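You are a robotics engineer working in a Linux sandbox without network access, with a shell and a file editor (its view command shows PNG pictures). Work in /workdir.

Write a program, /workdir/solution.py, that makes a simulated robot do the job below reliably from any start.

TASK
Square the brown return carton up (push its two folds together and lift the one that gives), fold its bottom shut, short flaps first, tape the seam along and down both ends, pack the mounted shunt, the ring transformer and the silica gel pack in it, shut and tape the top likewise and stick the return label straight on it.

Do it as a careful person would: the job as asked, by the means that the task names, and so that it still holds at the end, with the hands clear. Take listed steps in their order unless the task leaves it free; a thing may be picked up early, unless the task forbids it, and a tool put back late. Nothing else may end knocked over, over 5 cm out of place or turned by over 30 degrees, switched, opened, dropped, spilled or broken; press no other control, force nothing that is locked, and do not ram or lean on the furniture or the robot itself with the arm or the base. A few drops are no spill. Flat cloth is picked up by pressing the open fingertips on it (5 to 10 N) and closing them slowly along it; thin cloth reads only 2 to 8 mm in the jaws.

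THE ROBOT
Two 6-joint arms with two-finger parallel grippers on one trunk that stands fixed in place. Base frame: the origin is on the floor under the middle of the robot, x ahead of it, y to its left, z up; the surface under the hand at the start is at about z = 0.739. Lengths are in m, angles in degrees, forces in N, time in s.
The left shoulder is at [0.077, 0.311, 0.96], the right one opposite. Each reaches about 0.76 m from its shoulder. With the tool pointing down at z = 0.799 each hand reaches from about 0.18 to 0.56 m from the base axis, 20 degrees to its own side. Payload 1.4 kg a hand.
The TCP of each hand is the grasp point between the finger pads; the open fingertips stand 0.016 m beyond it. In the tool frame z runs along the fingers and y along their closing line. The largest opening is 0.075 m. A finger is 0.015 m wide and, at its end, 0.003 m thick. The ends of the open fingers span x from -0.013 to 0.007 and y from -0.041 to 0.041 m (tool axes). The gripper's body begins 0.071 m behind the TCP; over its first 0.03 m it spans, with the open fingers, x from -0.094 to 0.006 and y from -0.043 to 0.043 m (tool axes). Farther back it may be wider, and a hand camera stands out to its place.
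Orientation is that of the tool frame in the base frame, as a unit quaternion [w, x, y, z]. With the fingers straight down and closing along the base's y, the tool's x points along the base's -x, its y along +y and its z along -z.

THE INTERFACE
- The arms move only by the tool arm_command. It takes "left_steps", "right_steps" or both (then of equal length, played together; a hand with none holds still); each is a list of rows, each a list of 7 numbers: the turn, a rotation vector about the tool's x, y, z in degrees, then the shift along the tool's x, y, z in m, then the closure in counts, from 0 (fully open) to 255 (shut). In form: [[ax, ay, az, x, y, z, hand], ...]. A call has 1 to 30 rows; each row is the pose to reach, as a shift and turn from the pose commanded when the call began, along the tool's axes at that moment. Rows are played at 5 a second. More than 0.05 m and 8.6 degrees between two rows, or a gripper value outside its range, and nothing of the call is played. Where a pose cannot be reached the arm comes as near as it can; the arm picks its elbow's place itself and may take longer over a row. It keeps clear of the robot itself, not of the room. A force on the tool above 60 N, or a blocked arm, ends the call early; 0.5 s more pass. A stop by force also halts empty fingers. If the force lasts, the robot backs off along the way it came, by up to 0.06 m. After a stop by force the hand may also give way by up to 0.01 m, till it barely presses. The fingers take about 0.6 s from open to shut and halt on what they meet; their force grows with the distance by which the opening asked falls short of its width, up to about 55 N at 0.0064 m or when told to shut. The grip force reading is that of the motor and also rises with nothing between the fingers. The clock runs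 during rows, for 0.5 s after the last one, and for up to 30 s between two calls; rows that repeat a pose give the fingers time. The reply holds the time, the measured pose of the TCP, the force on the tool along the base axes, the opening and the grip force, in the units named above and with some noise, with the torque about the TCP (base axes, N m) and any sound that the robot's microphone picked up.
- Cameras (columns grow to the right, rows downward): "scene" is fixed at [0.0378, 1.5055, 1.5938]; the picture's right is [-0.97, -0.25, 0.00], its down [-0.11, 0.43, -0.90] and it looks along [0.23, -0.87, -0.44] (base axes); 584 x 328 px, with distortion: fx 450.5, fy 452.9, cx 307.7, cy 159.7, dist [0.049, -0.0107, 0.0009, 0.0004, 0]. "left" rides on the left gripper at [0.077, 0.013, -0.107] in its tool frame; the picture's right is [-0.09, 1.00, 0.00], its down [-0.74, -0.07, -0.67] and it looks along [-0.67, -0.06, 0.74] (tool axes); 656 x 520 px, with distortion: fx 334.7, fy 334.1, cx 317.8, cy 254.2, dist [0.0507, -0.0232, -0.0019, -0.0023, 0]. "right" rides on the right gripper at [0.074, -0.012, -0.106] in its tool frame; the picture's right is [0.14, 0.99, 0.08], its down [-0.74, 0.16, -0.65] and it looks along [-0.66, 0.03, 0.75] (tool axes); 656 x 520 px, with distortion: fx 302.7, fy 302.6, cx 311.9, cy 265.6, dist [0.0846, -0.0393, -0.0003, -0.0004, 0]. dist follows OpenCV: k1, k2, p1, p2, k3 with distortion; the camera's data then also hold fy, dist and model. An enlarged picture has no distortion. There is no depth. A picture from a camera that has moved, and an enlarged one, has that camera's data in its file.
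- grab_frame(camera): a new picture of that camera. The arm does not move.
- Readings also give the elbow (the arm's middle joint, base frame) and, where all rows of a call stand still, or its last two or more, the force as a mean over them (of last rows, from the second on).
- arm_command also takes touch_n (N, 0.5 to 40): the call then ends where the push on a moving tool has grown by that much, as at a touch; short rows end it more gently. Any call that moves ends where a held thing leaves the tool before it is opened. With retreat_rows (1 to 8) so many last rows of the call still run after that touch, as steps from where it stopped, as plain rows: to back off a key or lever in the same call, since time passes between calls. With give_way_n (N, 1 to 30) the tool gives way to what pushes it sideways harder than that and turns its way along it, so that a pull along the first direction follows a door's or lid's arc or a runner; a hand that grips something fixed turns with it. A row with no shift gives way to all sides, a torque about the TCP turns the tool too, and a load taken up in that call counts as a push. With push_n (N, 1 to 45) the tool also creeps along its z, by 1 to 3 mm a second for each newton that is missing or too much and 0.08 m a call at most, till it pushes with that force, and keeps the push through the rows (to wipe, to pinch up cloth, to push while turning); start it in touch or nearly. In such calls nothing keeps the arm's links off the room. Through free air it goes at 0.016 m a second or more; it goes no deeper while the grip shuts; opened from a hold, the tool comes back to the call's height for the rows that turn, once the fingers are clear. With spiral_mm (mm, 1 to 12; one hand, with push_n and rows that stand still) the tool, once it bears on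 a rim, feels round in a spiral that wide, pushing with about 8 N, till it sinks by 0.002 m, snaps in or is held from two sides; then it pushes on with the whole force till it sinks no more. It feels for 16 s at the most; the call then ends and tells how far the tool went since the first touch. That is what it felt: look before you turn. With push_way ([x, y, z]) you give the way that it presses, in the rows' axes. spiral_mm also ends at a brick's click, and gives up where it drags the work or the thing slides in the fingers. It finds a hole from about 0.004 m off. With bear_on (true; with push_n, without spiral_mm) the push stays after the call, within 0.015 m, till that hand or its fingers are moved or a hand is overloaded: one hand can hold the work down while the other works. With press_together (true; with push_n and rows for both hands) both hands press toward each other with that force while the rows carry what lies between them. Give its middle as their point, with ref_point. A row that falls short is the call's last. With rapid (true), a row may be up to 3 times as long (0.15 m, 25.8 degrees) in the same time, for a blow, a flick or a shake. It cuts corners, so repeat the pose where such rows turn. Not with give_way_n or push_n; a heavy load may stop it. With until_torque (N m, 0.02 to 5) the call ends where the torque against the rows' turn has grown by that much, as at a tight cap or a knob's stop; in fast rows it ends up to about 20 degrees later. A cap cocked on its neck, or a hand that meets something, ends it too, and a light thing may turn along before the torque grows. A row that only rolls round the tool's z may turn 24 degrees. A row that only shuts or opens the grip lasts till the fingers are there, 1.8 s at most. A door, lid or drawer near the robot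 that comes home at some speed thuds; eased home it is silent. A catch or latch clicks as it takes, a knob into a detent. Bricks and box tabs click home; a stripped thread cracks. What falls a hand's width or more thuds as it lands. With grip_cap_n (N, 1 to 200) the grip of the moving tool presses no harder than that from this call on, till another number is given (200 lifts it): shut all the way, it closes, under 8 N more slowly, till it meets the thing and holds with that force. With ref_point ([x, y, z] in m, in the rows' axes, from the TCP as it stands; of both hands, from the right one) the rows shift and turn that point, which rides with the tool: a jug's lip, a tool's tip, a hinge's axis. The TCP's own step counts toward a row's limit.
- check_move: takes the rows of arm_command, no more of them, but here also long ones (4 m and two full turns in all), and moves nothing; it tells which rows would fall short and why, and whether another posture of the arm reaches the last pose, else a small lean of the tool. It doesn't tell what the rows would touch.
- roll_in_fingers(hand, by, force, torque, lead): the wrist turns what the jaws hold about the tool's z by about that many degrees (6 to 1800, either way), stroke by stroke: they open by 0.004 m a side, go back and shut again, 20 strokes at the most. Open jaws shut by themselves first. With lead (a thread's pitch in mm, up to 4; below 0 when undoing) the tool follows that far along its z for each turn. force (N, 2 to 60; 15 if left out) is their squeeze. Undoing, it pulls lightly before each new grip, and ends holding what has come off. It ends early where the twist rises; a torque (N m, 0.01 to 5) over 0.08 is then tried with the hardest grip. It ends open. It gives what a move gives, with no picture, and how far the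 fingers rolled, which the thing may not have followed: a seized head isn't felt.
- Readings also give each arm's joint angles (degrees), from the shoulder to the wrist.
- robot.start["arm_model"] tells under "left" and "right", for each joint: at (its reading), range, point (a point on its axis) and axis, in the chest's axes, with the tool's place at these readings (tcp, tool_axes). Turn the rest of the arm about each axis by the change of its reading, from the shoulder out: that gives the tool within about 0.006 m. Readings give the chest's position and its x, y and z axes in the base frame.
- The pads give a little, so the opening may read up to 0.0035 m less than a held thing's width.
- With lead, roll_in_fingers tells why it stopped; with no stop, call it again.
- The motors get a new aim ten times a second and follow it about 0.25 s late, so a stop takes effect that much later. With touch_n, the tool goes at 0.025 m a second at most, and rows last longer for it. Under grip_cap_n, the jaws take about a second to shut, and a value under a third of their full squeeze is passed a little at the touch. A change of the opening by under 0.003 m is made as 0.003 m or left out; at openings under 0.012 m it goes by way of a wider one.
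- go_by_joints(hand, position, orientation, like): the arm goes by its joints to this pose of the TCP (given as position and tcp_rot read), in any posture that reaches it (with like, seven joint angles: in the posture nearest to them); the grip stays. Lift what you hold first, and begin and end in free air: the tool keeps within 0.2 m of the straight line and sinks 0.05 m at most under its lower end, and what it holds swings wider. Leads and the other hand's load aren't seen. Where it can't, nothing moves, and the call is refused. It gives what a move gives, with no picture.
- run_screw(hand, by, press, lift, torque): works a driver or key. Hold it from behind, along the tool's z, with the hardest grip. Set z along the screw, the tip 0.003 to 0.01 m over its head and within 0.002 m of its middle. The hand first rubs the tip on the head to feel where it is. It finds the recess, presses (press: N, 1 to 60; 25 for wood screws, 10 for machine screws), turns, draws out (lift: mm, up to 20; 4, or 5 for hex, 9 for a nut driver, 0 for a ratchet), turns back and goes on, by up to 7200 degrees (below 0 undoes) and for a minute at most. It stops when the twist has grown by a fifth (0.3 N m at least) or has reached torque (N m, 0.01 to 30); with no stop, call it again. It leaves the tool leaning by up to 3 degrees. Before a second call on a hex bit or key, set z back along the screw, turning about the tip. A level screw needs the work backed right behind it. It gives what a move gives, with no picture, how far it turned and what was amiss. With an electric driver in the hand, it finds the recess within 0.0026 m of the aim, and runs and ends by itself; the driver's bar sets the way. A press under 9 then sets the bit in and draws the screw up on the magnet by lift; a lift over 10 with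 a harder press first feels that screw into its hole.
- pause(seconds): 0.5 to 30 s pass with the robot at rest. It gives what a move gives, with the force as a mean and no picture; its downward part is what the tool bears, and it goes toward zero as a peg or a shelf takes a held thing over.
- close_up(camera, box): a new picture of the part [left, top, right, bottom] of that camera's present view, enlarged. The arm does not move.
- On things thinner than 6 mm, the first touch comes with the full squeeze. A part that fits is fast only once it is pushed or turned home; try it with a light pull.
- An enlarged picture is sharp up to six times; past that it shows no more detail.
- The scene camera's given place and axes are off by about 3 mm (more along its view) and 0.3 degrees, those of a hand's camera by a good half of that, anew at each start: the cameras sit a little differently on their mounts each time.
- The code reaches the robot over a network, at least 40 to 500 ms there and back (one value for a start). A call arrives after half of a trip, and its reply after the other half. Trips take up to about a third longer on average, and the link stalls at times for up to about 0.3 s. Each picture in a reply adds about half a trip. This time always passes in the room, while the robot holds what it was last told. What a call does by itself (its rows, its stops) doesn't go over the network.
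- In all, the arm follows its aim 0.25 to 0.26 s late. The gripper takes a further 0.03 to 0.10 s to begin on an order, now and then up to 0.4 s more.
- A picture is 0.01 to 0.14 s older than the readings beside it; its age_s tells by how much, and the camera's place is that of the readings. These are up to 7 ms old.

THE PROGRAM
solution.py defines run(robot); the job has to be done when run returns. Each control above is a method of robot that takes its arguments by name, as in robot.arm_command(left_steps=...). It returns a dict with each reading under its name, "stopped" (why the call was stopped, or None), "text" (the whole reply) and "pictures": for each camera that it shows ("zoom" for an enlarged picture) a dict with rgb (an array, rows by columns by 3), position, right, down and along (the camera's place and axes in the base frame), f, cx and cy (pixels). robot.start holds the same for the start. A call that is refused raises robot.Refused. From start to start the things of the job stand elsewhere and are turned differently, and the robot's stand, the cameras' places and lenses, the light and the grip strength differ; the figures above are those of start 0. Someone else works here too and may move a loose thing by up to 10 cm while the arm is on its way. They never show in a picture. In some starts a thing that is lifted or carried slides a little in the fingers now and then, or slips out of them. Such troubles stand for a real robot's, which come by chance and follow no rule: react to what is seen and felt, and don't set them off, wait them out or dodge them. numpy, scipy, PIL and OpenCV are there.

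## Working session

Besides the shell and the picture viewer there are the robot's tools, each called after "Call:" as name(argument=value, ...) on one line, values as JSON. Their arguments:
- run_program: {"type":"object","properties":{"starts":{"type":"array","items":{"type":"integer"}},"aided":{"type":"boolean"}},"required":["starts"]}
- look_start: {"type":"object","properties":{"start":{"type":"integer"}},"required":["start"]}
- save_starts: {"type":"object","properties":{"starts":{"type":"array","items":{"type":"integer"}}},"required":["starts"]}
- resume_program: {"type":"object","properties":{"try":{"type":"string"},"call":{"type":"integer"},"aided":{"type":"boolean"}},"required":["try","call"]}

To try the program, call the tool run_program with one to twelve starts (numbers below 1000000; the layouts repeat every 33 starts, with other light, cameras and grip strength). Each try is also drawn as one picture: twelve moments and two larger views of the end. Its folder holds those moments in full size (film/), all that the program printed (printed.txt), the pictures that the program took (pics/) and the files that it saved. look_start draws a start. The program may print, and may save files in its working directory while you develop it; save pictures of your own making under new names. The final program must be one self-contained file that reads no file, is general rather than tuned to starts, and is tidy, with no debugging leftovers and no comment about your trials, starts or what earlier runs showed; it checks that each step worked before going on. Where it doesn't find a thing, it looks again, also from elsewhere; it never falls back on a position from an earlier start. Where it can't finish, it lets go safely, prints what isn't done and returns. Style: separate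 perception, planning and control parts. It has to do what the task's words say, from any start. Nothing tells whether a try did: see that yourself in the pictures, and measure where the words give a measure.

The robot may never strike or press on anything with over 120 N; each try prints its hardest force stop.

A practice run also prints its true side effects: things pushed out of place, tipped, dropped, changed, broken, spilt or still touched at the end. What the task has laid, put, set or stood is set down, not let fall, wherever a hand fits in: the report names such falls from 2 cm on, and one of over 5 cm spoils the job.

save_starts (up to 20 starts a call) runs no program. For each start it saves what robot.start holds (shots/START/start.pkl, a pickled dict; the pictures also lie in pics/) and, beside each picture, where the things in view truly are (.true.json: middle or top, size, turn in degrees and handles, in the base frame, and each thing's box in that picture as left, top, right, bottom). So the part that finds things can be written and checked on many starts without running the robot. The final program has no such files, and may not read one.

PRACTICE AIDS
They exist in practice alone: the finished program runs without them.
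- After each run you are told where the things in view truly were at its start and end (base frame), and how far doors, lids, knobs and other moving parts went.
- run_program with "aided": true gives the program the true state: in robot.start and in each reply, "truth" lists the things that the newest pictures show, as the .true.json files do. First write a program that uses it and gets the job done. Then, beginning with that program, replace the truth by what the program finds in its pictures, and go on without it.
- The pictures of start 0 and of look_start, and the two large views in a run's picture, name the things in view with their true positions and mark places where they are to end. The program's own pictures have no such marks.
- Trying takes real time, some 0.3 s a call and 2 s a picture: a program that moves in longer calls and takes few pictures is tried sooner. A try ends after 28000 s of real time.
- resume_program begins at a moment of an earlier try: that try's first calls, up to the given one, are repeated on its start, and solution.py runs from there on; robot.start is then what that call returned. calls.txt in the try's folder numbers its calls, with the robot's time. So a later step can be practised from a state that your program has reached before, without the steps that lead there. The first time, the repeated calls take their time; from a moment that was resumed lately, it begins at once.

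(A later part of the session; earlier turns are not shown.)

```bash
cd /workdir; ls; wc -l src/*
```

```text
__pycache__
bak
dev
old
pics
runs
shots
solution.py
src
start0
   188 src/a_geometry.py
   272 src/b_models.py
   260 src/c_vision.py
   317 src/d_finding.py
   135 src/e_planning.py
   511 src/f_plans.py
   287 src/g_control.py
   196 src/h_workcell.py
   152 src/i_handling.py
   334 src/j_carton.py
   106 src/k_job.py
  2758 total
```

```bash
cd /workdir; cat src/j_*.py
```

```text
# ======================================================================== control: working on the carton

CARTON_WEIGHT = 1.3


def approach(cell, hand, pose, opening):
    """Bring a hand to the carton with its fingers this far apart."""
    cell.bot.grip(hand, closure(opening))
    cell.travel(hand, pose)
    cell.check_carton(hand)


def drag_flat(cell, target, force=4.0):
    bot, carton = cell.bot, cell.carton
    turn = wrap(heading(target.pose.R[:, 0]) - heading(carton.pose.R[:, 0]))
    share = min(1, 50 / max(abs(turn), 1))
    place = carton.middle + share * (target.middle - carton.middle)
    ways = plan_drag(cell, place, share * turn, force)
    for hand, way in ways.items():
        approach(cell, hand, way[0], 0)
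    slide(cell, ways, force)
    cell.expect(carton.moved(carton.slide(place, share * turn)))


def lay_flat_ready(cell):
    """Make room, and slide the flat carton to where both hands can square it."""
    target = plan_flat_place(cell)
    for _ in range(5):
        clear_zone(cell, flat_zone(cell.carton, target) + work_zone(cell))
        near = norm(cell.carton.middle - target.middle) < 0.025 and cell.carton.pose.angle_to(target.pose) < 10
        if near and squaring_margin(cell, cell.carton) > 4:
            return
        drag_flat(cell, target)
    raise Failure('the flat carton does not slide into place')


def pin_down(bot, stop, inward, force=11.0):
    """The left fingertip feels for the table, then gets on to the ledge by which the lower flap stands out, and bears on it."""
    def height_at(pose):
        bot.go('left', Step(pose, force=-0.6 * force * Z), pace=0.003, hold=2)
        return bot['left'].pose(TIP)[2]

    rise, depth = 0.0065, 0.02
    bot.settle('left', stop + rise * Z)
    table = height_at(stop)
    for _ in range(4):
        bot.go('left', Step(bot['left'].goal, force=0 * Z), bot['left'].goal + rise * Z, stop + rise * Z, pace=0.004)
        bot.settle('left', within=0.001)
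        bot.go('left', stop + rise * Z + depth * inward, pace=0.003)
        step = height_at(stop + CARD * Z + depth * inward) - table
        if 0.4 * CARD < step < 1.65 * CARD:
            bot['left'].bearing = True
            bot.go('left', Step(bot['left'].goal, force=-force * Z))
            return
        rise, depth = (rise + 0.0015, depth + 0.005) if step < CARD else (rise - 0.002, depth)
    raise Failure('the fingertip does not find the lower flap')


def open_walls(cell):
    """The left fingertip stops the carton while the right one pushes the far fold toward it and lifts it."""
    bot, carton = cell.bot, cell.carton
    stop, lifter = plan_squaring(carton)
    inward = carton.pose.R[:, 1]
    for hand, pose, opening in (('right', lifter, FULL_OPENING), ('left', stop, 0)):
        bot[hand].carry(point=TIP)
        approach(cell, hand, pose + 0.04 * Z, opening)
    pin_down(bot, stop, inward)
    pinned, cell.doubts = bot['left'].pose(TIP), [Carton(carton.pose, opening) for opening in (30, 60, 85)]
    bot.go('right', lifter, pace=0.006)
    bot.settle('right')
    for angles, pace, hold in (([1.3], .003, 2), (range(5, 21, 3), .004, 0), (range(23, 63, 3), .008, 0), (range(65, 141, 3), .009, 12)):
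        if norm((bot['left'].pose(TIP) - pinned) / [0.02, 0.02, 0.003]) > 1:
            raise Failure('the carton slides away')
        bot.go('right', *fold_arc(carton, lifter, angles), pace=pace, hold=hold)
    bot.go('right', *fold_arc(carton, lifter, range(137, 66, -4)), pace=0.012)
    bot.go('left', Step(bot['left'].goal, force=0 * Z))
    bot['left'].bearing = False
    bot.move({'left': [bot['left'].goal - 0.04 * inward + 0.03 * Z], 'right': [bot['right'].goal + 0.02 * (Z + carton.pose.R[:, 0])]})
    cell.expect(cell.doubts[-1])


def square_up(cell):
    if cell.carton.opening < 20:
        lay_flat_ready(cell)
        open_walls(cell)
    if cell.carton.opening < 65:
        raise Failure('the carton did not open')


def pinch(cell, hand, way, opening):
    """Take a flap between the fingers."""
    approach(cell, hand, way[0], opening)
    cell.bot.go(hand, way[1], pace=0.009)
    if cell.bot.grip(hand, SHUT) < 0.0012:
        raise Failure('the fingers missed the flap')


def carry_by_flap(cell, hand, way, motion, weight):
    """Pinch a flap, take the carton along a way and let go."""
    bot, arm, before = cell.bot, cell.bot[hand], cell.carton
    cell.rest(OTHER[hand])
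    pinch(cell, hand, way, 0.042)
    arm.carry(weight=weight, middle=way[1].local(before.middle))
    cell.doubts = [before.moved(motion)]
    bot.go(hand, *way[2:-2], pace=0.012)
    bot.go(hand, way[-2], pace=0.006)
    arm.carry()
    bot.go(hand, way[-2])
    bot.grip(hand, closure(0.032))
    bot.go(hand, way[-1])
    cell.expect(cell.doubts[0])


def tip_over(cell, force=5.0):
    bot, before = cell.bot, cell.carton
    plans, left, motion = plan_tip_over(cell, force)
    for hand, (way, pad) in plans.items():
        bot[hand].carry(point=pad)
        approach(cell, hand, way[0], FULL_OPENING)
    for hand, (way, _) in plans.items():
        bot.settle(hand, way[1] + 0.005 * SIDE[hand] * left)
    cell.doubts = [before.moved(motion).resting(cell.table)]
    for stages, share, pace in (([1], 0, .01), ([1], 1, .01), ([2], 1, .008), ([3, 4, 5, 6], 1, .012), ([7], 1, .006), ([7, 8], 0, .015)):
        bot.move({hand: [Step(way[k], force=-SIDE[hand] * share * force * left + 0.5 * Z * (1 < k < 5)) for k in stages]
                  for hand, (way, _) in plans.items()}, pace=pace)
    cell.expect(cell.doubts[0])


def set_up(cell, end, yaw):
    """Stand the carton on the work spot, with this end up and its seam at this heading."""
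    place = cell.spot + TAPING_SHIFT * (yaw == ASLANT)
    for _ in range(5):
        carton = cell.carton
        for arm in cell.bot.arms.values():
            arm.carry()
        if carton.upper_end is None:
            carry_by_flap(cell, *plan_stand_up(cell, end, (yaw, yaw - 10, yaw + 15, yaw + 30, yaw + 45, yaw + 60)), CARTON_WEIGHT)
        elif carton.upper_end != end:
            tip_over(cell)
        elif norm((carton.middle - place)[:2] * [1, 0.6 if yaw == ACROSS else 1]) > 0.027 or abs(wrap(heading(carton.pose.R[:, 0]) - yaw, 180)) > 6:
            lifted = not cell.packed
            carry_by_flap(cell, *plan_turn(cell, place, yaw, 0.018 * lifted), CARTON_WEIGHT * lifted)
        else:
            return
    raise Failure('the carton does not stand where it should')


def bend(cell, hand, push, force, limit=16.0):
    """Fold a flap with as much force as it turns out to need, crease it and let it come back. The other hand holds against."""
    bot, arm, holder = cell.bot, cell.bot[hand], cell.bot[OTHER[hand]]
    arm.carry(point=TIP)
    start = push.stages()[1][0]
    approach(cell, hand, start.pose, FULL_OPENING * (1 - start.grip / SHUT))
    held_at, held_goal, press, aim = holder.pose(TIP), holder.goal, holder.force, push.first + 15

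    def go(*rows):
        steps = [push.step(*row) for row in rows]
        bot.move({hand: steps, holder.hand: [Step(held_goal, force=press - step.force * [1, 1, 0]) for step in steps]}, pace=0.008)

    go((push.first,), (aim, 0.8 * force, push.first + 5))
    for _ in range(20):
        angle, radius = push.read(arm, (holder.pose(TIP) - held_at) * [1, 1, 0])
        if angle > push.last - 7 or radius < 0.025 or force >= limit:
            break
        force = float(np.clip(force + 0.13 * (aim - angle), 2, limit))
        aim = min(angle + 17, push.last)
        go(((angle + aim) / 2, force, angle), (aim, force, (angle + aim) / 2))
    bot.pause(2.5)
    go(*[(a, share * force, a) for a, share in zip(np.linspace(1, 0.55, 6) * aim, (.7, .5, .35, .2, 0, 0))])
    bot.go(hand, arm.goal + 0.03 * Z)


def fold_short_flaps(cell, end):
    """One hand holds the near long flap while the other folds; first the flap whose push squares the walls."""
    for _ in range(4):
        set_up(cell, end, ACROSS)
        carton = cell.carton
        first = (carton.side(-X, (0, 2)) + (1 if carton.opening < 90 else 3)) % 4
        sides = [side for side in (first, 4 - first) if carton.upper_flaps()[side] < 70]
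        if not sides:
            return
        hand, push, way = plan_short_flap(cell, sides[0])
        pinch(cell, OTHER[hand], way, 0.04)
        cell.bot[OTHER[hand]].carry(point=way[1].local(push.hinge + 0.04 * Z))
        bend(cell, hand, push, 5.0)
        cell.bot[OTHER[hand]].carry()
        cell.bot.grip(OTHER[hand], closure(0.035))
        cell.bot.go(OTHER[hand], way[0])
        cell.expect(Carton(carton.pose, 88, carton.folded(sides[:1], 88).flaps))
    raise Failure('the short flaps do not stay folded')


def fold_long_flaps(cell, end):
    """One hand backs the opposite wall while the other folds; first the far flap."""
    for _ in range(4):
        if cell.carton.standing_sides():
            set_up(cell, end, ASLANT)
        carton = cell.carton
        far = carton.side(X + Y, (0, 2))
        sides = [side for side in (far, 2 - far) if carton.upper_flaps()[side] < 42]
        if not sides:
            return
        hand, push, way = plan_long_flap(cell, sides[0])
        approach(cell, OTHER[hand], way[0], LONG_FLAP_OPENINGS[OTHER[hand]])
        cell.bot.settle(OTHER[hand], way[1])
        cell.bot.go(OTHER[hand], way[2])
        bend(cell, hand, push, 6.0)
        cell.bot.go(OTHER[hand], Step(way[1], force=0 * Z), way[0])
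        cell.expect(carton.folded(sides[:1], 52))
    raise Failure('the long flaps do not stay folded')


def hold_shut(cell, force=15.0):
    bot = cell.bot
    opening = np.clip(WIDTH + 0.03 - 2 * FLAP * sind(cell.carton.upper_flaps()[::2].min()), 0.06, FULL_OPENING)
    bot['left'].carry(point=TIP)
    way = plan_hold(cell, opening, force)
    approach(cell, 'left', way[0], opening)
    bot.settle('left')
    for pose, share in ((way[1], 0.3), (way[2], 0.7), (way[2], 1)):
        bot.go('left', Step(pose, force=-share * force * Z), pace=0.006)
    if bot['left'].pose.p[2] > way[2].p[2] + 0.015:
        raise Failure('the flaps do not go down')
    cell.carton, cell.doubts = cell.carton.folded(range(4), 90), [cell.carton]


class Taping:
    """Guides the gun's roller in the seam's frame, while the left hand holds against its push."""

    def __init__(self, cell, gun):
        self.cell, self.bot, self.gun = cell, cell.bot, gun
        self.seam, self.offset, self.force = seam_of(cell.carton), np.zeros(3), 0.0

    def roll(self, x, z, tilt, way=np.zeros(3), tries=3):
        """Go to a place, pressing one way; with more than one try, correct what is left across that way."""
        arm, left, free = self.bot['right'], self.bot['left'], way == 0
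        force = self.force * self.seam.R @ way
        for _ in range(tries):
            ways = {'right': [Step(self.seam * (gun_at(x, z, tilt) + self.offset * free) * self.gun.grip, force=force)]}
            if norm((left.force + force)[:2]) > 0.1:
                ways['left'] = [Step(left.goal, force=left.force * Z - force * [1, 1, 0])]
            self.bot.move(ways, pace=0.005)
            error = ([x, 0, z] - self.seam.local(arm.pose(arm.point))) * free
            if norm(error) < 0.004 or tries == 1:
                break
            self.offset = np.clip(self.offset + 0.7 * error, -0.02, 0.02)
        check_hold(self.cell, self.gun)

    def press(self, x, z, tilt, way):
        """Press harder and harder till the tape is heard to come off the roll."""
        self.bot.sounds = ''
        for self.force in (5.0, 6.5, 8.0):
            self.roll(x, z, tilt, way, 1)
            if 'rip' in self.bot.sounds:
                break
        self.force += 1

    def round_edge(self, *places):
        """The roller eases off and goes round an edge in the air."""
        self.roll(*places[0], tries=1)
        self.offset = np.zeros(3)
        for place in places[1:]:
            self.roll(*place, tries=3 if place is places[-1] else 1)

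    def up_the_wall(self):
        self.cell.travel('right', self.seam * gun_at(-.155, -.05, 0) * self.gun.grip)
        self.roll(-.133, -TAPE_DOWN, 0)
        self.press(-.125, -TAPE_DOWN, 0, X)
        self.roll(-.125, -.014, 0, X)
        self.round_edge((-.126, -.014, 0), (-.132, .018, 0), (-.1, .016, 0))
        self.press(-.1, .011, 0, -Z)
        self.roll(-.04, .011, 0, -Z, 1)

    def along_the_seam(self):
        self.roll(.06, .011, 20, -Z)
        self.roll(.098, .011, 20, -Z)

    def down_the_wall(self):
        self.round_edge((.098, .012, 20), (.11, .022, FAR_TILT), (.136, .018, FAR_TILT), (.132, -.016, FAR_TILT))
        self.press(.125, -.016, FAR_TILT, -X)
        self.roll(.125, -TAPE_DOWN, FAR_TILT, -X)

    def cut(self):
        self.bot.sounds = ''
        for tilt in (41, 36, 31, 26, 21):
            self.roll(.125, -TAPE_DOWN, tilt, -X, 1)
            if 'snap' in self.bot.sounds:
                break
        self.roll(.125, -TAPE_DOWN, 36, tries=1)
        self.roll(.15, -.05, 40, tries=1)


def lift_off(cell, hand, shift):
    cell.bot.go(hand, Step(cell.bot[hand].goal, force=0 * Z), cell.bot[hand].goal + shift)


def steady(cell, pose, force=13.0):
    """The left fingertip holds the carton down."""
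    cell.travel('left', pose + 0.04 * Z)
    cell.bot.go('left', pose + 0.005 * Z)
    cell.bot.settle('left')
    cell.bot.go('left', Step(pose, force=-3 * Z), Step(pose, force=-force * Z))


def is_taped(cell, views):
    seam, along = seam_of(cell.carton), np.linspace(-1, 1, 12)
    views = views + [cell.watch('right', seam([-.11, 0, -.02]), 0.3, seam.R @ [-.7, .4, .6])]
    stretches = [vectors(0.1 * along, 0, 0.001)] + [vectors(s * (LENGTH / 2 + CARD), 0, 0.012 * along - 0.024) for s in (-1, 1)]
    shares = [taped_share(views, cell.carton, seam(points + 0.012 * Y)) for points in stretches]
    return cell.carton.upper_flaps()[::2].min() > 80 and all(share is None or share > 0.7 for share in shares)


def tape_seam(cell):
    bot, gun = cell.bot, cell.things[GUN]
    grips = Grips(gun)
    fetch(cell, gun, grips, taping_scores(grips))
    hold_shut(cell)
    taping = Taping(cell, gun)
    steadying = plan_steady(cell, taping.seam, gun.grip, 13.0)
    taping.up_the_wall()
    lift_off(cell, 'left', taping.seam.R @ [0.04, 0, 0.04])
    bot.grip('left', SHUT)
    cell.rest('left')
    taping.along_the_seam()
    steady(cell, steadying)
    taping.down_the_wall()
    taping.cut()
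    lift_off(cell, 'left', 0.04 * Z)
    cell.rest('left')
    put(cell, gun, plan_putting(cell, gun))
    if not is_taped(cell, cell.see_carton()):
        raise Failure('the tape does not cover the seam')
```

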